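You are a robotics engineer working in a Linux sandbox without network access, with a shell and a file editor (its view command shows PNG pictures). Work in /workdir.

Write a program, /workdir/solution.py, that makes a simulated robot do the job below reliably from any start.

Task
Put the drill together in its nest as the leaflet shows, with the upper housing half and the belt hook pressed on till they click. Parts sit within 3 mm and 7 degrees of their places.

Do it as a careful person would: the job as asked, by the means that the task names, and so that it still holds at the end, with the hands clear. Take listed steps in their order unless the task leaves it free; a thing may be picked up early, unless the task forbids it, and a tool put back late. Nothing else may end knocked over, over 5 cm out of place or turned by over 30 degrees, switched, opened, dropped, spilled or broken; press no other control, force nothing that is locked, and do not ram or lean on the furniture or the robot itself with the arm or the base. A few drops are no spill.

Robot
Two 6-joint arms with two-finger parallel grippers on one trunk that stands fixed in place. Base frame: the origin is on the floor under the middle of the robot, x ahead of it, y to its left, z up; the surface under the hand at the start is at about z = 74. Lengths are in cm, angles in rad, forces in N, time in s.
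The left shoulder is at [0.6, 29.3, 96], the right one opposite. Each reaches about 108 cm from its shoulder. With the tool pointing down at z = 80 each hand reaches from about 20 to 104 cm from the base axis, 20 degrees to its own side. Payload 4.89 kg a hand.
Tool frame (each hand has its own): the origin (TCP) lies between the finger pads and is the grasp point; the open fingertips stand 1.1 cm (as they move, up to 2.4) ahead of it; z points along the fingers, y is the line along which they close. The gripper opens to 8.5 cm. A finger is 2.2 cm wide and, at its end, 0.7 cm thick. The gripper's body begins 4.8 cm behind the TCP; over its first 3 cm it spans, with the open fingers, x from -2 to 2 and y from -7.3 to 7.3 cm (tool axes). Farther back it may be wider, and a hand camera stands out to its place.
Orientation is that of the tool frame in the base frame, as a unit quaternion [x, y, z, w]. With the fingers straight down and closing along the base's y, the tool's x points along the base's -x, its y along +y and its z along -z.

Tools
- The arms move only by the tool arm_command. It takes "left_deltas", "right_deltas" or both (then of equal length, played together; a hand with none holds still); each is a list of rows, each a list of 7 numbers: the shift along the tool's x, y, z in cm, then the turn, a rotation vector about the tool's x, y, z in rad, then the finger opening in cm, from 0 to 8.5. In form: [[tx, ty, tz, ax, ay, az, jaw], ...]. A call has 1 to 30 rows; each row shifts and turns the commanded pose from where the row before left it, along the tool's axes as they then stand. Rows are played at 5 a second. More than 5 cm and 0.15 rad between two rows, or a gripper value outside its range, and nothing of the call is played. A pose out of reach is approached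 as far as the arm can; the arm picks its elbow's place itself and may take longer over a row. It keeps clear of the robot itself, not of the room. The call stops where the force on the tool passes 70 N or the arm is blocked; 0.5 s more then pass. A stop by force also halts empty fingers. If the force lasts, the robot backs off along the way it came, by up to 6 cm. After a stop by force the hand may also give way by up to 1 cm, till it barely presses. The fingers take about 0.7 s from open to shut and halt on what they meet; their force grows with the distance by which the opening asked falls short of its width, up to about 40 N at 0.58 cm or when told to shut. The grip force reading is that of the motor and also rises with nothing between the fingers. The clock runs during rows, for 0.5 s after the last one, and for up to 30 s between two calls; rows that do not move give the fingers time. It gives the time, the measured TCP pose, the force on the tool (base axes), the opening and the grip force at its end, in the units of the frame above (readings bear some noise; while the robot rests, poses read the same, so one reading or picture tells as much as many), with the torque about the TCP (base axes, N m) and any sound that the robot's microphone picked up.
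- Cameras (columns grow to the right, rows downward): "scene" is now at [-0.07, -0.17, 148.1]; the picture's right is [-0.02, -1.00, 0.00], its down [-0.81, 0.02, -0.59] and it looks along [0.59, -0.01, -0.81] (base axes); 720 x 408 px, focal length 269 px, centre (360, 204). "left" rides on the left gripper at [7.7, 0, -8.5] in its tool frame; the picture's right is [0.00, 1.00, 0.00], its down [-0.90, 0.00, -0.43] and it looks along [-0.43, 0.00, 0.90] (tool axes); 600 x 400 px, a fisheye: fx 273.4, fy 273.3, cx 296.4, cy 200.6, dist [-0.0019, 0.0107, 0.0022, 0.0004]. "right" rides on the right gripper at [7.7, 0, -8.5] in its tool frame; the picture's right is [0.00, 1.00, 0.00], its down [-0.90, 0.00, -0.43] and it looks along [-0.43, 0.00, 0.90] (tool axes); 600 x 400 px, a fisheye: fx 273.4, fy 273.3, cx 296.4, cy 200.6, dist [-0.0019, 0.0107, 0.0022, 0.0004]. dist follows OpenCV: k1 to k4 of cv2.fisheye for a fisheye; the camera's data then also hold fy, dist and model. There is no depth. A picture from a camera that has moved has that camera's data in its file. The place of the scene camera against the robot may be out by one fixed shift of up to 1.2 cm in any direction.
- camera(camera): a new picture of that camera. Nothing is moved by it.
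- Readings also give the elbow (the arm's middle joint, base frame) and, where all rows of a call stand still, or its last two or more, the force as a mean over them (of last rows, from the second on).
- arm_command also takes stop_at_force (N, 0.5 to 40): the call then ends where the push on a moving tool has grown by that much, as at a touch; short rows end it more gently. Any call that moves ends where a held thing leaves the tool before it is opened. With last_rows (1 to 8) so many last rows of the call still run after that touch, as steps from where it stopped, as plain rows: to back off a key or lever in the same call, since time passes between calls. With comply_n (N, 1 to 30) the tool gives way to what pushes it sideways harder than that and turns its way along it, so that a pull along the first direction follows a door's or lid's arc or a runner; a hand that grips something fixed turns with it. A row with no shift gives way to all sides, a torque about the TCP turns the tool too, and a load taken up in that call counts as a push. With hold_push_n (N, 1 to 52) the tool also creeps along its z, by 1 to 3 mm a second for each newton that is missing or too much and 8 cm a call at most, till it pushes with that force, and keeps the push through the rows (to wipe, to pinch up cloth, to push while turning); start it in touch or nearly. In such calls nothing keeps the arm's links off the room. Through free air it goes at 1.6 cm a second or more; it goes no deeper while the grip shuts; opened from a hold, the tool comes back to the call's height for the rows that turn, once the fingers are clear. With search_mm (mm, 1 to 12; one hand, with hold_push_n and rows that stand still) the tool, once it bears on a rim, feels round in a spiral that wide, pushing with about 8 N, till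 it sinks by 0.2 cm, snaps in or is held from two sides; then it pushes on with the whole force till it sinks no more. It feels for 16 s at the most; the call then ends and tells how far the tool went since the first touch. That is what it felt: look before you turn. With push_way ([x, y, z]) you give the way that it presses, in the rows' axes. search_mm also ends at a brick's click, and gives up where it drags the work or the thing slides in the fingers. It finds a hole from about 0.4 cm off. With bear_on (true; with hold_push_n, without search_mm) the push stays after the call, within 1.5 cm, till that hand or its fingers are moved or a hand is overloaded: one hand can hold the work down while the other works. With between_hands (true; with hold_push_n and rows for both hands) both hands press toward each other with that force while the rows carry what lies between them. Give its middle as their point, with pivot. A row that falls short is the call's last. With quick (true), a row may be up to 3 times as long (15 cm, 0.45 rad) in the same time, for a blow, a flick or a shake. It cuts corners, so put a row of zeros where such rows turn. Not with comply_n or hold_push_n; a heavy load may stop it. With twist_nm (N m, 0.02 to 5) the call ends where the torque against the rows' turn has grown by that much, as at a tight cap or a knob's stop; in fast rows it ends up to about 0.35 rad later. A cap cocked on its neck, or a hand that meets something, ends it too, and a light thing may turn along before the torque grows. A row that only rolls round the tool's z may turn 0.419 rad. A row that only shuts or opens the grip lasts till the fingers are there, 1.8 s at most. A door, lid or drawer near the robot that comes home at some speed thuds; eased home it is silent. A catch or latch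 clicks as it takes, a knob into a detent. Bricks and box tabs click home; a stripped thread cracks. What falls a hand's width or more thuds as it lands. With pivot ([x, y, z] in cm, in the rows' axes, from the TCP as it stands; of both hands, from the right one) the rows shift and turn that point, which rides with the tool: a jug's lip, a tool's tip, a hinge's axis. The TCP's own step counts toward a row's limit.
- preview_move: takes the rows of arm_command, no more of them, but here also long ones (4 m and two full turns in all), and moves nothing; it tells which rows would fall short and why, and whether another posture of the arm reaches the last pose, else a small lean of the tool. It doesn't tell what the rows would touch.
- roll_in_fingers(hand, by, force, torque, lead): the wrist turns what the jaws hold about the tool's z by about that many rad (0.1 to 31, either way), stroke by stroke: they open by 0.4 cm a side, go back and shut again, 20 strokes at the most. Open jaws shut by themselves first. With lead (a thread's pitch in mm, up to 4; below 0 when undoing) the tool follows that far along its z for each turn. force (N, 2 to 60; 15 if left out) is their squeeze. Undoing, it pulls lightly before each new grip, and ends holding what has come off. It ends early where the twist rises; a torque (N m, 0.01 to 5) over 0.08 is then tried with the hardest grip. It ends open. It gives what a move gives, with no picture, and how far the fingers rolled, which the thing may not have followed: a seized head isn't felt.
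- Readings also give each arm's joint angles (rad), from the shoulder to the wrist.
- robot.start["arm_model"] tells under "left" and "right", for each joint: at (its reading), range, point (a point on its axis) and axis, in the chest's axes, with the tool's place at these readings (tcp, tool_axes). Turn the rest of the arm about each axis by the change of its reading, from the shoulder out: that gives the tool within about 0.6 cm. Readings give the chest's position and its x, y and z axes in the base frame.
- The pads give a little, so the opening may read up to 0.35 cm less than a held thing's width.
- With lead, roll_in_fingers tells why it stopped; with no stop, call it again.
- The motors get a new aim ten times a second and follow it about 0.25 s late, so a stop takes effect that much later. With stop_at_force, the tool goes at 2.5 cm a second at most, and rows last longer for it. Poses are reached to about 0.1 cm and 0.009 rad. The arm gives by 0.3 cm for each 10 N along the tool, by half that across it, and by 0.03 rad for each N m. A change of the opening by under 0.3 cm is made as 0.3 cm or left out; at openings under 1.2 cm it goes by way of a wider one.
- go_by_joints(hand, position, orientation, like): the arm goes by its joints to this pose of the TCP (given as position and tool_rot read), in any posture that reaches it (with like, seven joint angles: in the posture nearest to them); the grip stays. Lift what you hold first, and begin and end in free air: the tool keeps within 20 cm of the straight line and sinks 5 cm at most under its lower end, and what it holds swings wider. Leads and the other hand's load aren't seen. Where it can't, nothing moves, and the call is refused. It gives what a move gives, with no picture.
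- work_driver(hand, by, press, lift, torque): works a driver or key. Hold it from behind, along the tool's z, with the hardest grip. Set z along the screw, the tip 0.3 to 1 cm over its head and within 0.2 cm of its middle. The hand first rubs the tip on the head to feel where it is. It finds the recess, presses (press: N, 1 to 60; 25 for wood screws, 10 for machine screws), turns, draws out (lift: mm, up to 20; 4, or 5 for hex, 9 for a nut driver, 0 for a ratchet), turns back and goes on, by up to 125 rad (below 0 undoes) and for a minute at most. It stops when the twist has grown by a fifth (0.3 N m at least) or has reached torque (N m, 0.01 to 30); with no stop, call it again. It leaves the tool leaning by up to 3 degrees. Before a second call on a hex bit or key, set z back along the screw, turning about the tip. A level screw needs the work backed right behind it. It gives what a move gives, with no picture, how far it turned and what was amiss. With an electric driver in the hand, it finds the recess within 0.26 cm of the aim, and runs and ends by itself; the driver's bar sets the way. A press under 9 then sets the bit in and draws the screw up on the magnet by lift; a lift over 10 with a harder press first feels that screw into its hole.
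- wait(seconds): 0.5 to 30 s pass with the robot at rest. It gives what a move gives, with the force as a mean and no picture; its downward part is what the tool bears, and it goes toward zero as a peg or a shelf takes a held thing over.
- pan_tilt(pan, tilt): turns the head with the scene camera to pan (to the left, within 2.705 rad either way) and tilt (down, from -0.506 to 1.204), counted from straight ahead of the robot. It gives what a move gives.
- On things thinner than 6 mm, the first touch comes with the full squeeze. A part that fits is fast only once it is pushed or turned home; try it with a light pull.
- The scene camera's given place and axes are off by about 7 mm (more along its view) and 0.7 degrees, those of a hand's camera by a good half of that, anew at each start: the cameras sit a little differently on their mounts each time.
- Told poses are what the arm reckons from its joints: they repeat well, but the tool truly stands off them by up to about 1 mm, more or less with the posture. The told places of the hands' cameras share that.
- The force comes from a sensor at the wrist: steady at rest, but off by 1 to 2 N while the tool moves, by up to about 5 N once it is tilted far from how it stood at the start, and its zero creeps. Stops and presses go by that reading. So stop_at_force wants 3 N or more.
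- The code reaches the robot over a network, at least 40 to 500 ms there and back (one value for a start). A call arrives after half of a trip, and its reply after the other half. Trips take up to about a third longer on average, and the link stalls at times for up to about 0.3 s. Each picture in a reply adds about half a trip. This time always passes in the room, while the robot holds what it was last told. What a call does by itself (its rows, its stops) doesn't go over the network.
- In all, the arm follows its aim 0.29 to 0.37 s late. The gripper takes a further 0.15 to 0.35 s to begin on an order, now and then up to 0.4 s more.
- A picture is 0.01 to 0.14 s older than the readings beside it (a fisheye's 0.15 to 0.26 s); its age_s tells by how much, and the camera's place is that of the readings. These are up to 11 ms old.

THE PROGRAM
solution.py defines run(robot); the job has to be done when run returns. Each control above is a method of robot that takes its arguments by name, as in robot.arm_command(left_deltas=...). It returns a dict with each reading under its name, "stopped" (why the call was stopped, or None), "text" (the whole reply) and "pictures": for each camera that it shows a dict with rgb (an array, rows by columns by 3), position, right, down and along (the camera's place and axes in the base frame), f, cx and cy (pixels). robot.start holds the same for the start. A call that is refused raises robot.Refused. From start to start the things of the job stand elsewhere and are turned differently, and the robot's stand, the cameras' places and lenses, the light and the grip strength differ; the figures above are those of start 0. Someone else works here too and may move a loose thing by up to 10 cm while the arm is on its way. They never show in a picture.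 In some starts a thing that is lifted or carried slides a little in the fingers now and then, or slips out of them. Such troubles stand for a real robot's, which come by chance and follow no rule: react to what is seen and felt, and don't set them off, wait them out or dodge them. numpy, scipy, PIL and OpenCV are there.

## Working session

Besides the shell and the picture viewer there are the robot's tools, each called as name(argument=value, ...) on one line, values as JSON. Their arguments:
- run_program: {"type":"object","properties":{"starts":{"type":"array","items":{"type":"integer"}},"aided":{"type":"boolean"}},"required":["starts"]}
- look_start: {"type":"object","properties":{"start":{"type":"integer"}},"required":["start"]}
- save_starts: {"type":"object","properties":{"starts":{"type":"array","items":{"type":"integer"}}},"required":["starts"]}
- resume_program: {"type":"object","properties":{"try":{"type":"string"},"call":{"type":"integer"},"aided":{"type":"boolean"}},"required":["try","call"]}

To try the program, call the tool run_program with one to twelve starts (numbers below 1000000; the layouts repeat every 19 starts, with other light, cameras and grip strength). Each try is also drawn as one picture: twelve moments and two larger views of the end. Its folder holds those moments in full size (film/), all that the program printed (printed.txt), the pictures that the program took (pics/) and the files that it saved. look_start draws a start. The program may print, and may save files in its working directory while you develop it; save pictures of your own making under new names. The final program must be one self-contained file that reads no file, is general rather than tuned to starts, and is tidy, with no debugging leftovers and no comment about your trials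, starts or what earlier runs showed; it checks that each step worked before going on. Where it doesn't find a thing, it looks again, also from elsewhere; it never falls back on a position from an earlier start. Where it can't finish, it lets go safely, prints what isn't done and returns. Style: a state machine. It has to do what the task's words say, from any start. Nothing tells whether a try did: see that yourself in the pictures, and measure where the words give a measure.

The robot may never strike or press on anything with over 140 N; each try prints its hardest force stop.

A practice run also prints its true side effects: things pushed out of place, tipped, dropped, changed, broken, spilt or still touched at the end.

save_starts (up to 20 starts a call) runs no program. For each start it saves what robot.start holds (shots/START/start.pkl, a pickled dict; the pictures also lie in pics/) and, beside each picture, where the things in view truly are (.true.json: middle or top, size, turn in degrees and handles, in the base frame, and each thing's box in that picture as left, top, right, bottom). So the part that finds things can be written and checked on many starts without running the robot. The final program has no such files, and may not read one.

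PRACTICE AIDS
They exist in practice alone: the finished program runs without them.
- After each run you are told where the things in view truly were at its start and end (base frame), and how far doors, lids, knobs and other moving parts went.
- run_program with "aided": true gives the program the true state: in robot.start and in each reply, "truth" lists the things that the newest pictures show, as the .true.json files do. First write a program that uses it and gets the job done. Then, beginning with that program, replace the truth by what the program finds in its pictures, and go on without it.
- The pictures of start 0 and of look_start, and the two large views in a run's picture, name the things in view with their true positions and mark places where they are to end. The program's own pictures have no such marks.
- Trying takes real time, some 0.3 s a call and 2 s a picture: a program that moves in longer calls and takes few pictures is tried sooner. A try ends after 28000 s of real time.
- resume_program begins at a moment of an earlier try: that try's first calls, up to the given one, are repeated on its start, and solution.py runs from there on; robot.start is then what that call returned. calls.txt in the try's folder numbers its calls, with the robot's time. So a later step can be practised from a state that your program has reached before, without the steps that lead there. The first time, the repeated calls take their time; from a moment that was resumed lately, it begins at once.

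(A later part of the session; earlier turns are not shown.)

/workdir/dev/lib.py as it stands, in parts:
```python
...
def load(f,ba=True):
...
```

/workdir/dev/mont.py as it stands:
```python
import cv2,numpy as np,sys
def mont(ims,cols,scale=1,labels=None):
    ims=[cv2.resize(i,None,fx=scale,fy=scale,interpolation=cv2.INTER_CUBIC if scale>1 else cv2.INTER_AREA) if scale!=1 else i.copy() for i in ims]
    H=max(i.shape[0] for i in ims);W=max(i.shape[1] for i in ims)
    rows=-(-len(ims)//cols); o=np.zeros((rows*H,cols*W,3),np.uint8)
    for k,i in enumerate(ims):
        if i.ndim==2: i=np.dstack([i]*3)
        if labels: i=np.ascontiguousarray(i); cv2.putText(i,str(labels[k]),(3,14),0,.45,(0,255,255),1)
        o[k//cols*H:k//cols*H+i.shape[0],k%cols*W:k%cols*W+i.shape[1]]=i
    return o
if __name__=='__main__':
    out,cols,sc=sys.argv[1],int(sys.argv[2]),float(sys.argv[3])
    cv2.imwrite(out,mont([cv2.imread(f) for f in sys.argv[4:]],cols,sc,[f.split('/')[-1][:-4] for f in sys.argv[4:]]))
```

```bash
cd /workdir; cat dev/lib.py; cat dev/e6.py; cat dev/sweep.py; cat dev/build.py; ls runs/011_start1 | head; ls start0/pics shots/0 shots/0/pics
```

```text
import sys,pickle,glob,json,os
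sys.path.insert(0,'/workdir/dev')
for _f in sorted(glob.glob('/workdir/src/*.py')): exec(compile(open(_f).read(),_f,'exec'))
from mont import mont
np.set_printoptions(precision=3,suppress=True,linewidth=160)
def load(f,ba=True):
    L=pickle.load(open(f'/workdir/runs/{f}/log.pkl','rb')); M={'left':Mount(),'right':Mount()}
    V=[]
    for l in L:
        v=View(l['pic'],M[l['hand']],l['w']); v.tag=l['tag']; v.truth={t['name']:t for t in l['truth'] or []}; v.l=l; V.append(v)
    if os.path.exists(f'/workdir/runs/{f}/mount.pkl'): V[0].mount.pose=pickle.load(open(f'/workdir/runs/{f}/mount.pkl','rb'))
    elif ba and os.path.exists(f'/workdir/runs/{f}/ba.pkl'):
        x=pickle.load(open(f'/workdir/runs/{f}/ba.pkl','rb'))[0]
        if np.linalg.norm(x[:3])<1: V[0].mount.pose=pose_of(x[:3],spin(x[3:]))
    return V
def gam(i,g=.7): return (255*(i/255.)**g).astype(np.uint8)
def overlay(view,bodies,sc=3,crop=None,others=(),g=.7,size=None,mask=None,dots=True):
    im=gam(view.rgb,g)[...,::-1]
    if crop is not None:
        c,r=crop; c=np.asarray(c); px=view.pixels(c); rp=int(r*273/np.linalg.norm(c-view.eye))+1; x0,y0=int(px[0])-rp,int(px[1])-rp
        if size: sc=size/(2*rp)
        im=cv2.warpAffine(im,np.array([[sc,0,-x0*sc+(sc-1)/2],[0,sc,-y0*sc+(sc-1)/2]]),(int(round(2*rp*sc)),)*2,flags=cv2.INTER_CUBIC)
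    else: x0=y0=0; im=cv2.resize(im,None,fx=sc,fy=sc,interpolation=cv2.INTER_CUBIC)
    im=np.ascontiguousarray(im)
    for k,b in enumerate(bodies):
        s=edges_in_view(view,b,list(others)+list(bodies),mask)
        for p in (view.pixels(carry(b.pose_in(view),b.shape.points[s]))-[x0,y0])*sc+(sc-1)/2:
            cv2.circle(im,(int(p[0]*16),int(p[1]*16)),12 if sc>2 else 6,[(255,0,255),(0,255,0),(255,255,0),(0,0,255)][k%4],-1,shift=4)
    return im
def fitparams(make,th,groups,reaches=(4,3,2,1.5,1.5),mounts=(),sig=.3,fixed=(),lens=False,verbose=True,mask=None):
    """make(th)->Shape ; groups: list of (views, body, leeway, others). Optimises shape parameters, poses, mounts."""
    th=dict(th); names=[k for k in th if k not in fixed]; th0=dict(th); nb=len(groups); pri=[g[1].pose.copy() for g in groups]
    spread=np.concatenate([g[2] for g in groups]+[leeway(.6,.6,.7,.7)]*len(mounts)+[np.full(len(names),sig)]+([np.array([3,3,3,.02])] if lens else []))
    K=1/np.maximum(spread,1e-5)**2; k0=6*(nb+len(mounts)); tot=np.zeros(4)
    for reach in reaches:
        sh=make(th); dS=[(make({**th,n:th[n]+1e-3}).segments-sh.segments)/1e-3 for n in names]
        dP=np.array([d[sh.index,0]*(1-sh.share[:,None])+d[sh.index,1]*sh.share[:,None] for d in dS]).reshape(len(names),len(sh.index),3)
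        R=[];Mi=[];W=[]
        for i,(views,b,_,others) in enumerate(groups):
            b.shape=sh
            for v in views:
                s=edges_in_view(v,b,others,mask(v) if mask else None)
                if len(s)<4: continue
                pose=b.pose_in(v); pts,px,n,sl=edge_geometry(v,pose,sh,s); off,sure=edge_offsets(v,px,n,reach)
                row=np.zeros((len(s),len(spread))); fr=v.tool[:3,:3] if b.held else np.eye(3)
                row[:,6*i:6*i+6]=np.c_[sl@fr,np.cross(pts-pose[:3,3],sl)@fr]
                if v.mount in mounts:
                    k=6*(nb+list(mounts).index(v.mount)); fr=v.told[:3,:3]; row[:,k:k+6]=-np.c_[sl@fr,np.cross(pts-v.eye,sl)@fr]
                row[:,k0:k0+len(names)]=np.einsum('pnk,nk->np',dP[:,s],sl@pose[:3,:3])
                if lens:
                    d=px-v.centre; row[:,-4:]=np.c_[n,(d*n).sum(1)/273,(d*n).sum(1)*(d**2).sum(1)/273**2]
                R.append(row);Mi.append(off);W.append(sure*.5)
        R=np.vstack(R);Mi=np.concatenate(Mi);W=np.concatenate(W)
        drift=np.concatenate([step_between(p,g[1].pose) for p,g in zip(pri,groups)]+[step_between(np.eye(4),m.pose) for m in mounts]+[np.array([th[n]-th0[n] for n in names])]+([tot] if lens else []))
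        st=np.zeros(len(spread))
        for sc in (.7*reach,.4*reach,.3*reach):
            w=W/(1+((Mi-R@st)/sc)**2)**2; H=(R.T*w)@R+np.diag(K); st=np.linalg.solve(H,R.T@(w*Mi)-K*drift)
        for t,c in zip([g[1] for g in groups]+list(mounts),st[:k0].reshape(-1,6)): t.pose=nudged(t.pose,c)
        for n,d in zip(names,st[k0:]): th[n]+=d
        if lens:
            tot+=st[-4:]
            for v in {id(v):v for g in groups for v in g[0]}.values(): v.centre=v.centre+st[-4:-2]; v.focal=v.focal+st[-2]; v.distortion=v.distortion+[st[-1],0,0,0]
    sh=make(th)
    for g in groups: g[1].shape=sh
    if verbose:
        sd=np.sqrt(np.diag(np.linalg.inv(H)))[k0:]
        print('res',np.median(abs(Mi[W>.3])).round(2),'n',len(Mi),'lens',tot if lens else '')
        print(', '.join(f"{n}={th[n]:.2f}"+('?' if e>.03 else '') for n,e in zip(names,sd)))
        for g in groups: print(' pose',g[1].pose[:3,3],Rotation.from_matrix(g[1].pose[:3,:3]).as_euler('xyz',degrees=True))
        for m in mounts: print(' mount',m.pose[:3,3],np.degrees(step_between(np.eye(4),m.pose)[3:]))
    return th
import pickle
def run(robot):
    R=dict(robot.start); arms={n:Arm(robot,n,R) for n in('left','right')}; log=[]; T={}
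    def note(a,r,tag):
        for t in r.get('truth') or []: T[t['name']]=t
        a.view_of(r['pictures'][a.name]); log.append(dict(tag=tag,hand=a.name,pic=r['pictures'][a.name],truth=list(T.values()),w=a.width))
    def snap(a,tag): note(a,robot.camera(camera=a.name),tag)
    for a in arms.values(): note(a,robot.start,'start')
    def tool(x,y,z,yaw): return shift(x,y,z)@turn('z',yaw)@DOWN
    def park(a): a.travel(tool(35,58*a.side,103,0),obs)
    obs=[]; L,Rt=arms['left'],arms['right']; worst=[]
    park(L)
    N=np.add(T['reversing bar']['centre'][:2],(7.9,41.5)) if 'reversing bar' in T else np.array([69,0.])
    Rt.travel(tool(N[0]-2,N[1]-8,103,30),obs); snap(Rt,'survey')
    t=T['leaflet']; obs.append(Body(leaflet_shape(),shift(*t['centre'][:2],74)@turn('z',t['yaw'])))
    for a,spots in ((Rt,((7,-14,60),(7,-38,10),(-15,-36,-20),(-15,-10,0))),(L,((-15,10,0),(-15,34,20),(7,36,-10),(5,10,-60)))):
        for x,y,yaw in spots:
            for back in range(0,20,2):
                p=tool(N[0]+x-back,N[1]+y,94,yaw)
                if a.can_be_at(p,obs,2): break
            a.travel(p,obs); snap(a,'survey')
        if a is Rt: park(Rt)
    names=sorted([n for n in T if n!='leaflet'],key=lambda n:-T[n]['centre'][1]); cur=L
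    for n in names:
        c=T[n]['centre']; a=L if c[1]>2 else Rt
        if a is not cur: park(cur); cur=a
        z=82.8 if 'hous' not in n and 'drive' not in n else 88
        pan=a.posture(tool(c[0],c[1],z,0)).pan
        for yaw in (-55,55):
            for back in (0,3,6,9):
                p=tool(c[0],c[1],z,pan+yaw); p=shift(*(turn('z',pan)[:3,0]*-back))@p
                if a.can_be_at(p,obs,1.5): break
            try: a.travel(p,obs)
            except Setback as e: print(n,e); continue
            worst.append(apart(a.pose,p)); snap(a,n)
    pickle.dump(log,open('log.pkl','wb'))
from lib import *
def ortho(v,P,box,s,img=None,z=0,interp=cv2.INTER_CUBIC):
    x0,x1,y0,y1=box; x,y=np.meshgrid(x0+(np.arange(int((x1-x0)*s))+.5)/s,y1-(np.arange(int((y1-y0)*s))+.5)/s)
    X=carry(P,np.stack([x,y,x*0+z],-1).reshape(-1,3)); px=v.pixels(X).reshape(*x.shape,2).astype(np.float32)
    return cv2.remap(v.rgb if img is None else img,px,None,interp),cv2.remap(v.free(),px,None,cv2.INTER_NEAREST)/((X-v.eye)**2).sum(1).reshape(x.shape)**1.5
def sweep(V,P,box,zs,s,win=2.):
    sc=[];ims=[]
    for z in zs:
        A,W=map(lambda a:np.array(a,np.float32),zip(*[ortho(v,P,box,s,v.remembered('sq',lambda:cv2.GaussianBlur(np.sqrt(v.rgb.astype(np.float32)),(0,0),.5)),z) for v in V])); g=A.sum(-1)
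        gx=np.gradient(g,axis=2);gy=np.gradient(g,axis=1); n=np.sqrt(gx**2+gy**2+(6/s)**2); gx/=n;gy/=n
        w=W.sum(0)+1e-12; sc.append(cv2.GaussianBlur(np.hypot((gx*W).sum(0)/w,(gy*W).sum(0)/w)**2,(0,0),win)); ims.append((((A*W[...,None]).sum(0)/w[...,None])**2).clip(0,255).astype(np.uint8)[...,::-1])
    return np.array(sc),np.array(ims)
def annotate(im,box,s,step=1):
    im=np.ascontiguousarray(im); x0,x1,y0,y1=box
    for x in np.arange(np.ceil(x0),x1,step):
        u=int(round((x-x0)*s-.5)); cv2.putText(im,'%g'%x,(u-6,12),0,.4,(255,255,255),1)
        for y in np.arange(np.ceil(y0),y1,step):
            v=int(round((y1-y)*s-.5)); cv2.drawMarker(im,(u,v),(255,0,0),cv2.MARKER_CROSS,5,1)
    for y in np.arange(np.ceil(y0),y1,step): cv2.putText(im,'%g'%y,(1,int((y1-y)*s)+4),0,.4,(255,255,255),1)
    return im
def depthview(sc,zs,thr=.25):
    z=np.array(zs)[sc.argmax(0)]; col=cv2.applyColorMap(((z-zs[0])/(zs[-1]-zs[0])*255).astype(np.uint8),cv2.COLORMAP_TURBO)
    col[sc.max(0)<thr]=0
    bar=cv2.applyColorMap(np.tile(np.linspace(0,255,col.shape[1]).astype(np.uint8),(22,1)),cv2.COLORMAP_TURBO)
    for t in np.linspace(0,1,11)[:-1]: cv2.putText(bar,'%.1f'%(zs[0]+t*(zs[-1]-zs[0])),(int(t*col.shape[1]),15),0,.4,(255,255,255),1)
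    col[-22:]=bar
    return col,z
import sys,glob
src=''.join(open(f).read().rstrip('\n')+'\n\n\n' for f in sorted(glob.glob('/workdir/src/*.py')))
for extra in sys.argv[1:]: src+=open(extra).read()+'\n\n'
open('/workdir/solution.py','w').write(src.rstrip('\n')+'\n')
compile(src,'solution.py','exec')
calls.txt
film
film.png
log.pkl
pics
printed.txt
solution.py
shots/0:
pics
start.pkl

shots/0/pics:
000_left.json
000_left.png
000_left.true.json
000_right.json
000_right.png
000_right.true.json
000_scene.json
000_scene.png
000_scene.true.json

start0/pics:
000_left.json
000_left.png
000_right.json
000_right.png
000_scene.json
000_scene.png
```

View /workdir/start0/pics/000_left.png

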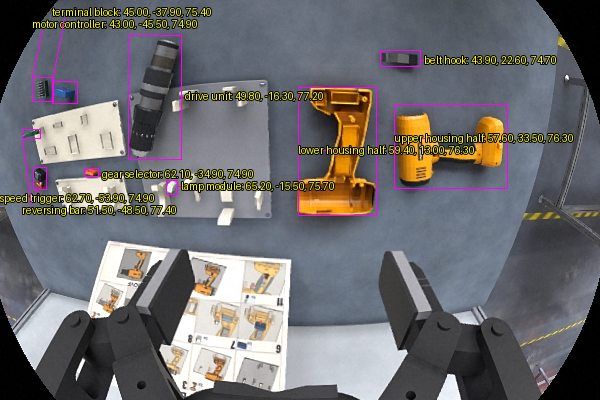

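```bash
cd /workdir; cat v/survey.txt | cut -c1-260 | head -120; python - <<'E'
import json
t=json.load(open('shots/0/pics/000_left.true.json'))
print(json.dumps(t)[:1800])
E
```

```text
== 0 [55.74, 6.35, 109.09] [54.0, -41.58, 107.11] [-0.019, 0.937] [-0.01, 0.02, 95.99]
   scene [-1.000e-01 -2.000e-01  1.481e+02] [ 0.59 -0.01 -0.81] 269.4 None 360.0 204.0 None (408, 720, 3)
   right [ 46.4 -41.5 115.6] [ 0.43 -0.   -0.9 ] 273.4 273.3 296.4 200.6 [-0.0019  0.0107  0.0022  0.0004] (400, 600, 3)
   left [ 48.1   6.2 117.6] [ 0.43  0.   -0.9 ] 273.4 273.3 296.4 200.6 [-0.0019  0.0107  0.0022  0.0004] (400, 600, 3)
      lower housing half [59.4, 13.0, 76.3] [12.4, 20.2, 4.5] -90.0 0 [74.0, 78.5] 
      drive unit [49.8, -16.3, 77.2] [19.4, 5.1, 5.1] -21.0 12 [73.3, 81.0] 
      speed trigger [62.7, -53.9, 74.9] [4.5, 2.7, 1.9] -33.0 0 [74.0, 75.9] 
      motor controller [43.0, -45.5, 74.9] [2.0, 3.4, 1.8] 87.0 0 [74.0, 75.8] 
      terminal block [45.0, -37.9, 75.4] [3.6, 1.3, 2.8] -113.0 0 [74.0, 76.8] 
      lamp module [65.2, -15.5, 75.7] [1.1, 1.4, 1.9] 62.0 0 [74.8, 76.7] 
      gear selector [62.1, -34.9, 74.9] [2.4, 0.9, 1.8] -101.0 0 [74.0, 75.8] 
      reversing bar [51.5, -48.5, 77.4] [1.5, 0.9, 5.6] -90.0 0 [74.6, 80.2] 
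      upper housing half [57.6, 33.5, 76.3] [12.4, 20.0, 4.6] -169.0 0 [74.0, 78.7] 
      belt hook [43.9, 22.6, 74.7] [1.7, 5.7, 1.4] -178.0 0 [74.0, 75.4] 
== 1 [53.2, 31.13, 106.16] [66.12, -28.05, 104.94] None [0.02, 0.0, 96.0]
   scene [ -6.  -33.1 206.7] [ 0.62  0.47 -0.63] 279.9 None 360.0 204.0 None (408, 720, 3)
   right [ 58.5 -28.  113.4] [ 0.43  0.   -0.9 ] 273.4 273.3 296.4 200.6 [-0.0019  0.0107  0.0022  0.0004] (400, 600, 3)
   left [ 45.6  31.  114.6] [ 0.43  0.   -0.9 ] 273.4 273.3 296.4 200.6 [-0.0019  0.0107  0.0022  0.0004] (400, 600, 3)
      lower housing half [79.4, 28.0, 76.3] [12.4, 20.2, 4.5] -90.0 0 [74.0, 78.5] 
      drive unit [70.6, -3.4, 77.3] [19.4, 5.1, 5.1] -176.0 3 [74.3, 80.3] 
      speed trigger [84.8, -5.5, 75.7] [4.5, 2.7, 1.9] 128.0 0 [74.8, 76.7] 
      motor controller [69.0, -11.6, 75.5] [2.0, 3.4, 1.8] -51.0 0 [74.6, 76.4] 
      terminal block [81.2, -18.3, 74.6] [3.6, 1.3, 2.8] 69.0 90 [74.0, 75.3] 
      lamp module [82.0, 9.4, 75.7] [1.1, 1.4, 1.9] 35.0 0 [74.8, 76.7] 
      gear selector [77.1, -20.6, 75.1] [2.4, 0.9, 1.8] -6.0 90 [74.6, 75.5] 
      reversing bar [71.5, -33.5, 77.4] [1.5, 0.9, 5.6] -90.0 0 [74.6, 80.2] 
      upper housing half [83.8, 47.6, 76.3] [12.4, 20.0, 4.6] -119.0 0 [74.0, 78.7] 
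      belt hook [58.6, 16.8, 74.7] [1.7, 5.7, 1.4] 10.0 0 [74.0, 75.4] 
== 2 [57.78, 24.42, 104.31] [55.94, -22.39, 101.56] None [0.01, 0.0, 95.98]
   scene [-194.1 -153.4  214. ] [ 0.73  0.62 -0.3 ] 560.5 None 360.0 204.0 None (408, 720, 3)
   right [ 48.3 -22.3 110.1] [ 0.43  0.   -0.9 ] 273.4 273.3 296.4 200.6 [-0.0019  0.0107  0.0022  0.0004] (400, 600, 3)
   left [ 50.2  24.4 112.8] [ 0.43  0.   -0.9 ] 273.4 273.3 296.4 200.6 [-0.0019  0.0107  0.0022  0.0004] (400, 600, 3)
      lower housing half [59.4, 28.0, 76.3] [12.4, 20.2, 4.5] -90.0 0 [74.0, 78.5] 
      drive unit [53.2, 1.1, 77.3] [19.4, 5.1, 5.1] 6.0 3 [74.3, 80.3] 
      speed trigger [41.2, -9.7, 74.9] [4.5, 2.7, 1.9] 0.0 0 [74.0, 75.9] 
      motor controller [47.3, -30.5, 75.2] [2.0, 3.4, 1.8] -109.0 12 [74.0, 76.5] 
      terminal block [61.3, -16.7, 74.6] [3.6, 1.3, 2.8] -71.0 90 [74.0, 75.3] 
      lamp module [64.9, -34.7, 74.5] [1.1, 1.4, 1.9] -94.0 90 [74.0, 75.1] 
      gear selector [81.2, -23.4, 74.9] [2.4, 0.9, 1.8] 10.0 0 [74.0, 75.8] 
      reversing bar [51.5, -33.5, 77.4] [1.5, 0.9, 5.6] -90.0 0 [74.6, 80.2] 
      upper housing half [65.1, 54.3, 76.3] [12.4, 20.0, 4.6] 141.0 0 [74.0, 78.7] 
      belt hook [47.9, 47.6, 74.7] [1.7, 5.7, 1.4] 113.0 0 [74.0, 75.4] 
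      leaflet [82.4, 5.4, 87.3] [42.0, 19.3, 26.5] -87.0 0 [74.0, 100.5] 
== 3 [55.74, 28.22, 103.79] [59.84, -10.29, 108.68] None [-0.0, 0.03, 96.03]
   scene [ -91.5 -145.4  196.6] [ 0.64  0.7  -0.33] 560.5 None 360.0 204.0 None (408, 720, 3)
   right [ 52.1 -10.4 117.2] [ 0.43  0.   -0.9 ] 273.4 273.3 296.4 200.6 [-0.0019  0.0107  0.0022  0.0004] (400, 600, 3)
   left [ 48.   28.3 112.3] [ 0.43  0.   -0.9 ] 273.4 273.3 296.4 200.6 [-0.0019  0.0107  0.0022  0.0004] (400, 600, 3)
      lower housing half [74.4, 28.0, 76.3] [12.4, 20.2, 4.5] -90.0 0 [74.0, 78.5] 
      drive unit [71.3, -6.3, 77.3] [19.4, 5.1, 5.1] 88.0 3 [74.2, 80.3] 
      speed trigger [55.1, -0.4, 74.9] [4.5, 2.7, 1.9] -175.0 0 [74.0, 75.9] 
      motor controller [53.7, -14.5, 74.9] [2.0, 3.4, 1.8] -100.0 0 [74.0, 75.8] 
      terminal block [86.9, -8.6, 75.4] [3.6, 1.3, 2.8] -138.0 0 [74.0, 76.8] 
      lamp module [85.4, -18.5, 75.5] [1.1, 1.4, 1.9] 64.0 0 [74.6, 76.5] 
      gear selector [64.3, -12.0, 75.5] [2.4, 0.9, 1.8] -174.0 0 [74.6, 76.4] 
      reversing bar [66.5, -33.5, 77.4] [1.5, 0.9, 5.6] -90.0 0 [74.6, 80.2] 
      upper housing half [71.2, 52.8, 76.3] [12.4, 20.0, 4.6] -75.0 0 [74.0, 78.7] 
      belt hook [88.6, 13.3, 74.7] [1.7, 5.7, 1.4] -20.0 0 [74.0, 75.4] 
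== 4 [53.01, 18.24, 102.21] [50.72, -32.04, 105.27] None [-0.0, -0.01, 95.98]
   scene [ -15.3 -270.1  185.4] [ 0.31  0.91 -0.26] 560.5 None 360.0 204.0 None (408, 720, 3)
   right [ 43.1 -32.2 113.8] [ 0.43  0.   -0.9 ] 273.4 273.3 296.4 200.6 [-0.0019  0.0107  0.0022  0.0004] (400, 600, 3)
   left [ 45.2  18.2 110.7] [ 0.43  0.   -0.9 ] 273.4 273.3 296.4 200.6 [-0.0019  0.0107  0.0022  0.0004] (400, 600, 3)
      lower housing half [73.9, 13.9, 75.9] [12.4, 20.2, 4.5] -88.0 3 [73.2, 78.6] 
      drive unit [64.4, -11.1, 76.7] [19.4, 5.1, 5.1] 154.0 5 [73.4, 80.0] 
      speed trigger [66.7, -31.4, 75.1] [4.5, 2.7, 1.9] 128.0 12 [73.6, 76.6] 
      motor controller [80.3, -4.9, 75.7] [2.0, 3.4, 1.8] 105.0 0 [74.8, 76.6] 
      terminal block [71.2, -51.6, 75.4] [3.6, 1.3, 2.8] -163.0 0 [74.0, 76.8] 
      lamp module [79.1, 3.6, 75.7] [1.1, 1.4, 1.9] -37.0 0 [74.8, 76.7] 
      gear selector [88.2, -32.0, 75.5] [2.4, 0.9, 1.8] -162.0 0 [74.6, 76.4] 
      reversing bar [71.5, -43.5, 77.4] [1.5, 0.9, 5.6] -90.0 0 [74.6, 80.2] 
      upper housing half [92.4, 40.8, 76.3] [12.4, 20.0, 4.6] 5.0 0 [74.0, 78.7] 
      belt hook [88.1, 24.9, 74.7] [1.7, 5.7, 1.4] 88.0 0 [74.0, 75.4] 
== 5 [50.1, 25.11, 110.37] [52.68, -19.29, 110.5] None [-0.0, 0.01, 96.01]
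   scene [-85.2 -10.7 170.7] [ 0.83  0.39 -0.4 ] 509.5 None 360.0 204.0 None (408, 720, 3)
   right [ 45.  -19.2 119. ] [ 0.43  0.   -0.9 ] 273.4 273.3 296.4 200.6 [-0.0019  0.0107  0.0022  0.0004] (400, 600, 3)
   left [ 42.5  25.  118.9] [ 0.43 -0.   -0.9 ] 273.4 273.3 296.4 200.6 [-0.0019  0.0107  0.0022  0.0004] (400, 600, 3)
      lower housing half [63.8, 18.8, 76.2] [12.4, 20.2, 4.5] -177.0 1 [73.8, 78.6] 
      drive unit [87.0, -27.8, 77.6] [19.4, 5.1, 5.1] -90.0 1 [75.0, 80.2] 
      speed trigger [60.0, -37.8, 74.9] [4.5, 2.7, 1.9] -16.0 0 [74.0, 75.9] 
      motor controller [87.7, -4.9, 75.7] [2.0, 3.4, 1.8] -127.0 0 [74.8, 76.6] 
      terminal block [47.9, -18.0, 75.4] [3.6, 1.3, 2.8] -30.0 0 [74.0, 76.8] 
      lamp module [82.6, -43.6, 74.9] [1.1, 1.4, 1.9] 34.0 0 [74.0, 75.9] 
      gear selector [76.2, -11.9, 75.7] [2.4, 0.9, 1.8] 131.0 0 [74.8, 76.6] 
      reversing bar [71.5, -38.5, 77.4] [1.5, 0.9, 5.6] -90.0 0 [74.6, 80.2] 
      upper housing half [85.9, 43.2, 76.3] [12.4, 20.0, 4.6] 13.0 0 [74.0, 78.7] 
      belt hook [64.3, 4.0, 74.7] [1.7, 5.7, 1.4] -61.0 0 [74.0, 75.4] 
== 6 [55.28, 9.31, 103.96] [57.07, -37.73, 100.91] None [-0.01, -0.01, 96.0]
   scene [-180.  -197.1  227.6] [ 0.71  0.62 -0.32] 560.5 None 360.0 204.0 None (408, 720, 3)
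   right [ 49.3 -37.8 109.4] [ 0.43 -0.   -0.9 ] 273.4 273.3 296.4 200.6 [-0.0019  0.0107  0.0022  0.0004] (400, 600, 3)
   left [ 47.5   9.4 112.4] [ 0.43  0.   -0.9 ] 273.4 273.3 296.4 200.6 [-0.0019  0.0107  0.0022  0.0004] (400, 600, 3)
      lower housing half [59.4, 3.0, 76.3] [12.4, 20.2, 4.5] -90.0 0 [74.0, 78.5] 
      drive unit [73.7, -65.8, 76.5] [19.4, 5.1, 5.1] -142.0 149 [72.5, 80.4] 
      speed trigger [46.2, -11.3, 75.3] [4.5, 2.7, 1.9] 135.0 20 [73.6, 76.9] 
      motor controller [47.8, -55.9, 75.2] [2.0, 3.4, 1.8] 8.0 25 [74.0, 76.4] 
      terminal block [55.9, -23.9, 76.2] [3.6, 1.3, 2.8] -126.0 0 [74.8, 77.6] 
      lamp module [69.9, -18.0, 75.7] [1.1, 1.4, 1.9] 88.0 0 [74.8, 76.7] 
      gear selector [60.9, -31.6, 75.7] [2.4, 0.9, 1.8] -40.0 0 [74.8, 76.6] 
      reversing bar [51.5, -58.5, 77.4] [1.5, 0.9, 5.6] -90.0 0 [74.6, 80.2] 
      upper housing half [51.8, 28.7, 76.3] [12.4, 20.0, 4.6] 176.0 0 [74.0, 78.7] 
      belt hook [73.7, -10.4, 74.7] [1.7, 5.7, 1.4] 165.0 0 [74.0, 75.4] 
      leaflet [88.0, -14.5, 87.3] [42.0, 19.3, 26.5] -90.0 0 [74.0, 100.5] 
== 7 [62.79, 34.43, 100.7] [67.62, -28.76, 105.75] None [0.02, 0.0, 96.01]
   scene [-149.4 -189.6  204.2] [ 0.66  0.69 -0.29] 560.5 None 360.0 204.0 None (408, 720, 3)
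   right [ 59.8 -28.8 114.2] [ 0.43  0.   -0.9 ] 273.4 273.3 296.4 200.6 [-0.0019  0.0107  0.0022  0.0004] (400, 600, 3)
   left [ 55.1  34.6 109.2] [ 0.43  0.   -0.9 ] 273.4 273.3 296.4 200.6 [-0.0019  0.0107  0.0022  0.0004] (400, 600, 3)
      lower housing half [63.8, 18.7, 76.3] [12.4, 20.2, 4.5] -86.0 8 [72.8, 79.8] 
      drive unit [77.0, -22.8, 77.6] [19.4, 5.1, 5.1] -90.0 1 [75.0, 80.2] 
      speed trigger [72.5, 0.0, 75.7] [4.5, 2.7, 1.9] 38.0 0 [74.8, 76.7] 
      motor controller [68.8, 6.9, 75.7] [2.0, 3.4, 1.8] -22.0 0 [74.8, 76.6] 
      terminal block [60.5, -39.3, 74.6] [3.6, 1.3, 2.8] -27.0 90 [74.0, 75.3] 
      lamp module [64.1, 7.9, 75.7] [1.1, 1.4, 1.9] -54.0 0 [74.8, 76.7] 
      gear selector [49.2, -16.6, 74.9] [2.4, 0.9, 1.8] -160.0 0 [74.0, 75.8] 
      reversing bar [61.5, -33.5, 77.4] [1.5, 0.9, 5.6] -90.0 0 [74.6, 80.2] 
      upper housing half [67.4, 54.2, 76.3] [12.4, 20.0, 4.6] -84.0 0 [74.0, 78.7] 
      belt hook [59.2, 32.1, 74.7] [1.7, 5.7, 1.4] 155.0 0 [74.0, 75.4] 
      leaflet [98.3, 14.9, 87.3] [42.0, 19.3, 26.5] -93.0 0 [74.0, 100.5] 
== 8 [62.82, 43.38, 108.42] [66.27, -17.66, 104.28] [0.216, 0.852] [-0.01, -0.01, 96.0]
   scene [  0.3   2.  148.8] [ 0.64  0.14 -0.75] 288.3 None 360.0 204.0 None (408, 720, 3)
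   right [ 58.5 -17.6 112.8] [ 0.43 -0.   -0.9 ] 273.4 273.3 296.4 200.6 [-0.0019  0.0107  0.0022  0.0004] (400, 600, 3)
   left [ 55.2  43.5 116.9] [ 0.43 -0.   -0.9 ] 273.4 273.3 296.4 200.6 [-0.0019  0.0107  0.0022  0.0004] (400, 600, 3)
      lower housing half [74.4, 28.0, 76.3] [12.4, 20.2, 4.5] -90.0 0 [74.0, 78.5] 
{"time_s": 0.0, "things": [{"name": "lower housing half", "centre": [59.4, 13.0, 76.3], "size": [12.4, 20.2, 4.5], "yaw": -90.0, "tilt": 0, "foot_top_z": [74.0, 78.5], "box": [298, 87, 376, 215]}, {"name": "drive unit", "centre": [49.8, -16.3, 77.2], "size": [19.4, 5.1, 5.1], "yaw": -21.0, "tilt": 12, "foot_top_z": [73.3, 81.0], "box": [128, 35, 181, 159]}, {"name": "speed trigger", "centre": [62.7, -53.9, 74.9], "size": [4.5, 2.7, 1.9], "yaw": -33.0, "tilt": 0, "foot_top_z": [74.0, 75.9], "box": [33, 167, 46, 189]}, {"name": "motor controller", "centre": [43.0, -45.5, 74.9], "size": [2.0, 3.4, 1.8], "yaw": 87.0, "tilt": 0, "foot_top_z": [74.0, 75.8], "box": [32, 77, 53, 101]}, {"name": "terminal block", "centre": [45.0, -37.9, 75.4], "size": [3.6, 1.3, 2.8], "yaw": -113.0, "tilt": 0, "foot_top_z": [74.0, 76.8], "box": [52, 81, 77, 103]}, {"name": "lamp module", "centre": [65.2, -15.5, 75.7], "size": [1.1, 1.4, 1.9], "yaw": 62.0, "tilt": 0, "foot_top_z": [74.8, 76.7], "box": [166, 180, 177, 194]}, {"name": "gear selector", "centre": [62.1, -34.9, 74.9], "size": [2.4, 0.9, 1.8], "yaw": -101.0, "tilt": 0, "foot_top_z": [74.0, 75.8], "box": [84, 168, 98, 176]}, {"name": "reversing bar", "centre": [51.5, -48.5, 77.4], "size": [1.5, 0.9, 5.6], "yaw": -90.0, "tilt": 0, "foot_top_z": [74.6, 80.2], "box": [22, 129, 40, 138]}, {"name": "upper housing half", "centre": [57.6, 33.5, 76.3], "size": [12.4, 20.0, 4.6], "yaw": -169.0, "tilt": 0, "foot_top_z": [74.0, 78.7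], "box": [394, 104, 507, 188]}, {"name": "belt hook", "centre": [43.9, 22.6, 74.7], "size": [1.7, 5.7, 1.4], "yaw": -178.0, "tilt": 0, "foot_top_z": [74.0, 75.4], "box": [380, 50, 420, 66]}]}
```

```bash
cd /workdir; cat > dev/t2.py <<'E'
from lib import *
runs=sorted(glob.glob('/workdir/runs/01[012]_start*'),key=lambda r:int(r.split('start')[1]))
for r in runs:
    L=pickle.load(open(r+'/log.pkl','rb')); T={t['name']:t for t in L[-1]['truth']}
    b=T['reversing bar']['centre']; N=np.add(b[:2],(7.9,41.5))
    s=f"{r.split('start')[1]:>2} N({N[0]:.0f},{N[1]:.0f}) "
    for n,k in zip(['lower housing half','drive unit','speed trigger','motor controller','terminal block','lamp module','gear selector','upper housing half','belt hook','leaflet'],'L D T C Te La S U H Lf'.split()):
        t=T.get(n)
        if t is None: s+=k+'? '; continue
        c=t['centre']; s+=f"{k}({c[0]:.0f},{c[1]:.0f},{c[2]:.1f},{t['yaw']:.0f}"+(f",t{t['tilt']}" if t['tilt'] else '')+') '
    print(s)
E
python dev/t2.py
```

```text
 0 N(59,-7) L(59,13,76.3,-90) D(50,-16,77.2,-21,t12) T(63,-54,74.9,-33) C(43,-46,74.9,87) Te(45,-38,75.4,-113) La(65,-16,75.7,62) S(62,-35,74.9,-101) U(58,34,76.3,-169) H(44,23,74.7,-178) Lf(90,-16,87.3,-94) 
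 1 N(79,8) L(79,28,76.3,-90) D(71,-3,77.3,-176,t3) T(85,-6,75.7,128) C(69,-12,75.5,-51) Te(81,-18,74.6,69,t90) La(82,9,75.7,35) S(77,-21,75.1,-6,t90) U(84,48,76.3,-119) H(59,17,74.7,10) Lf(111,3,87.3,-94) 
 2 N(59,8) L(59,28,76.3,-90) D(53,1,77.3,6,t3) T(41,-10,74.9,0) C(47,-30,75.2,-109,t12) Te(61,-17,74.6,-71,t90) La(65,-35,74.5,-94,t90) S(81,-23,74.9,10) U(65,54,76.3,141) H(48,48,74.7,113) Lf(82,5,87.3,-87) 
 3 N(74,8) L(74,28,76.3,-90) D(71,-6,77.3,88,t3) T(55,-0,74.9,-175) C(54,-14,74.9,-100) Te(87,-9,75.4,-138) La(85,-18,75.5,64) S(64,-12,75.5,-174) U(71,53,76.3,-75) H(89,13,74.7,-20) Lf(104,9,87.3,-89) 
 4 N(79,-2) L(74,14,75.9,-88,t3) D(64,-11,76.7,154,t5) T(67,-31,75.1,128,t12) C(80,-5,75.7,105) Te(71,-52,75.4,-163) La(79,4,75.7,-37) S(88,-32,75.5,-162) U(92,41,76.3,5) H(88,25,74.7,88) Lf(105,-5,87.3,-87) 
 5 N(79,3) L(64,19,76.2,-177,t1) D(87,-28,77.6,-90,t1) T(60,-38,74.9,-16) C(88,-5,75.7,-127) Te(48,-18,75.4,-30) La(83,-44,74.9,34) S(76,-12,75.7,131) U(86,43,76.3,13) H(64,4,74.7,-61) Lf(107,-12,87.3,-87) 
 6 N(59,-17) L(59,3,76.3,-90) D(74,-66,76.5,-142,t149) T(46,-11,75.3,135,t20) C(48,-56,75.2,8,t25) Te(56,-24,76.2,-126) La(70,-18,75.7,88) S(61,-32,75.7,-40) U(52,29,76.3,176) H(74,-10,74.7,165) Lf(88,-14,87.3,-90) 
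 7 N(69,8) L(64,19,76.3,-86,t8) D(77,-23,77.6,-90,t1) T(72,0,75.7,38) C(69,7,75.7,-22) Te(55,-40,74.6,-27,t90) La(64,8,75.7,-54) S(49,-17,74.9,-160) U(67,54,76.3,-84) H(59,32,74.7,155) Lf(98,15,87.3,-93) 
 8 N(74,8) L(74,28,76.3,-90) D(91,-23,76.5,0,t1) T(52,-3,74.9,59) C(58,-2,74.9,-13) Te(88,-11,75.4,-103) La(95,-18,74.9,136) S(68,-17,75.5,-176) U(63,52,76.3,-151) H(59,7,74.7,59) Lf(101,19,87.3,-87) 
 9 N(64,8) L(63,25,76.2,-93,t1) D(67,-9,76.5,170,t71) T(71,-24,75.5,50) C(47,9,74.9,-169) Te(44,-24,75.4,-168) La(62,7,75.7,-171) S(45,3,74.5,-2,t130) U(74,42,76.3,-95) H(43,31,74.7,-92) Lf(90,-2,87.3,-95) 
10 N(74,3) L(79,17,76.4,130,t2) D(59,-7,76.6,-15,t4) T(83,-23,75.5,12) C(77,-6,75.7,-80) Te(46,-36,75.4,-94) La(90,-2,74.9,114) S(91,-25,74.9,96) U(60,40,76.3,-63) H(76,36,74.7,131) Lf(106,-8,87.3,-94) 
11 N(74,3) L(65,13,76.1,-64,t5) D(72,-26,77.0,-8,t11) T(60,-14,74.9,100) C(70,-1,75.7,10) Te(57,-27,75.4,130) La(58,-8,74.9,-148) S(86,-6,75.7,41) U(74,37,76.3,-89) H(76,48,74.7,-64) Lf(105,-4,87.3,-94) 
12 N(69,3) L(56,16,75.9,-60,t3) D(47,-14,76.5,88,t86) T(63,-49,74.9,-35) C(68,-2,75.7,59) Te(78,-26,76.0,-51) La(57,-35,74.7,83,t90) S(87,-13,74.5,-36,t130) U(59,40,76.3,90) H(73,29,74.7,11) Lf(95,11,87.3,-83) 
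13 N(64,-2) L(64,18,76.3,-90) D(64,-15,77.3,-36,t16) T(79,2,75.3,-84,t90) C(52,-12,75.4,99,t18) Te(60,-46,76.0,-82) La(68,-3,75.7,-124) S(41,-37,74.9,177) U(49,38,76.3,138) H(43,11,74.7,143) Lf(94,-11,87.3,-97) 
14 N(59,8) L(63,28,75.9,-88,t3) D(62,-7,77.2,14,t6) T(61,8,75.7,155) C(47,-2,75.4,-117,t16) Te(37,-15,75.4,60) La(58,-32,75.5,60) S(44,-23,74.9,32) U(52,48,76.3,-91) H(41,30,74.7,96) Lf(91,14,87.3,-83) 
15 N(59,3) L(62,17,75.9,90,t5) D(65,-16,76.9,32) T(50,-20,75.5,100) C(46,-4,75.0,-28,t90) Te(50,-45,74.6,139,t90) La(65,-2,75.7,35) S(68,-31,75.5,120) U(69,38,76.3,-99) H(48,28,74.7,152) Lf(89,1,87.3,-86) 
16 N(69,3) L(51,29,75.9,23,t3) D(52,-4,76.6,156) T(72,-24,75.3,9,t11) C(54,-34,74.9,169) Te(74,-3,76.2,168) La(70,1,75.7,116) S(59,-46,74.9,-141) U(77,45,76.3,102) H(56,10,74.7,159) Lf(97,-0,87.3,-87) 
17 N(64,8) L(45,20,75.9,132,t3) D(47,-21,76.5,-105,t3) T(67,-42,74.9,58) C(79,14,74.9,-139) Te(59,-37,76.0,-176) La(77,-37,74.9,-162) S(52,1,74.5,82,t90) U(73,44,76.3,60) H(50,42,74.7,-170) Lf(97,5,87.3,-87) 
18 N(64,-2) L(54,13,76.1,-109,t6) D(62,-52,76.5,-168,t14) T(66,-24,75.1,-176,t5) C(80,-42,74.9,-168) Te(46,-36,75.4,-140) La(47,1,74.9,51) S(58,-20,75.5,37) U(64,42,76.3,45) H(70,10,74.7,-22) Lf(94,-2,87.3,-86) 
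```

```bash
cd /workdir; cat dev/mont.py; cat > dev/t3.py <<'E'
from lib import *
runs=sorted(glob.glob('/workdir/runs/01[012]_start*'),key=lambda r:int(r.split('start')[1]))
ims=[]
for r in runs:
    V=load(r.split('/')[-1]); v=[v for v in V if v.tag=='survey'][0]
    im=cv2.resize(v.rgb[...,::-1],(390,260),interpolation=cv2.INTER_AREA).copy(); cv2.putText(im,r.split('start')[1],(3,16),0,.6,(0,255,255),2); ims.append(im)
ims.append(ims[0]*0)
cv2.imwrite('v/a.png',np.vstack([np.hstack(ims[i:i+4]) for i in range(0,20,4)]))
E
python dev/t3.py
```

```text
import cv2,numpy as np,sys
def mont(ims,cols,scale=1,labels=None):
    ims=[cv2.resize(i,None,fx=scale,fy=scale,interpolation=cv2.INTER_CUBIC if scale>1 else cv2.INTER_AREA) if scale!=1 else i.copy() for i in ims]
    H=max(i.shape[0] for i in ims);W=max(i.shape[1] for i in ims)
    rows=-(-len(ims)//cols); o=np.zeros((rows*H,cols*W,3),np.uint8)
    for k,i in enumerate(ims):
        if i.ndim==2: i=np.dstack([i]*3)
        if labels: i=np.ascontiguousarray(i); cv2.putText(i,str(labels[k]),(3,14),0,.45,(0,255,255),1)
        o[k//cols*H:k//cols*H+i.shape[0],k%cols*W:k%cols*W+i.shape[1]]=i
    return o
if __name__=='__main__':
    out,cols,sc=sys.argv[1],int(sys.argv[2]),float(sys.argv[3])
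    cv2.imwrite(out,mont([cv2.imread(f) for f in sys.argv[4:]],cols,sc,[f.split('/')[-1][:-4] for f in sys.argv[4:]]))
```

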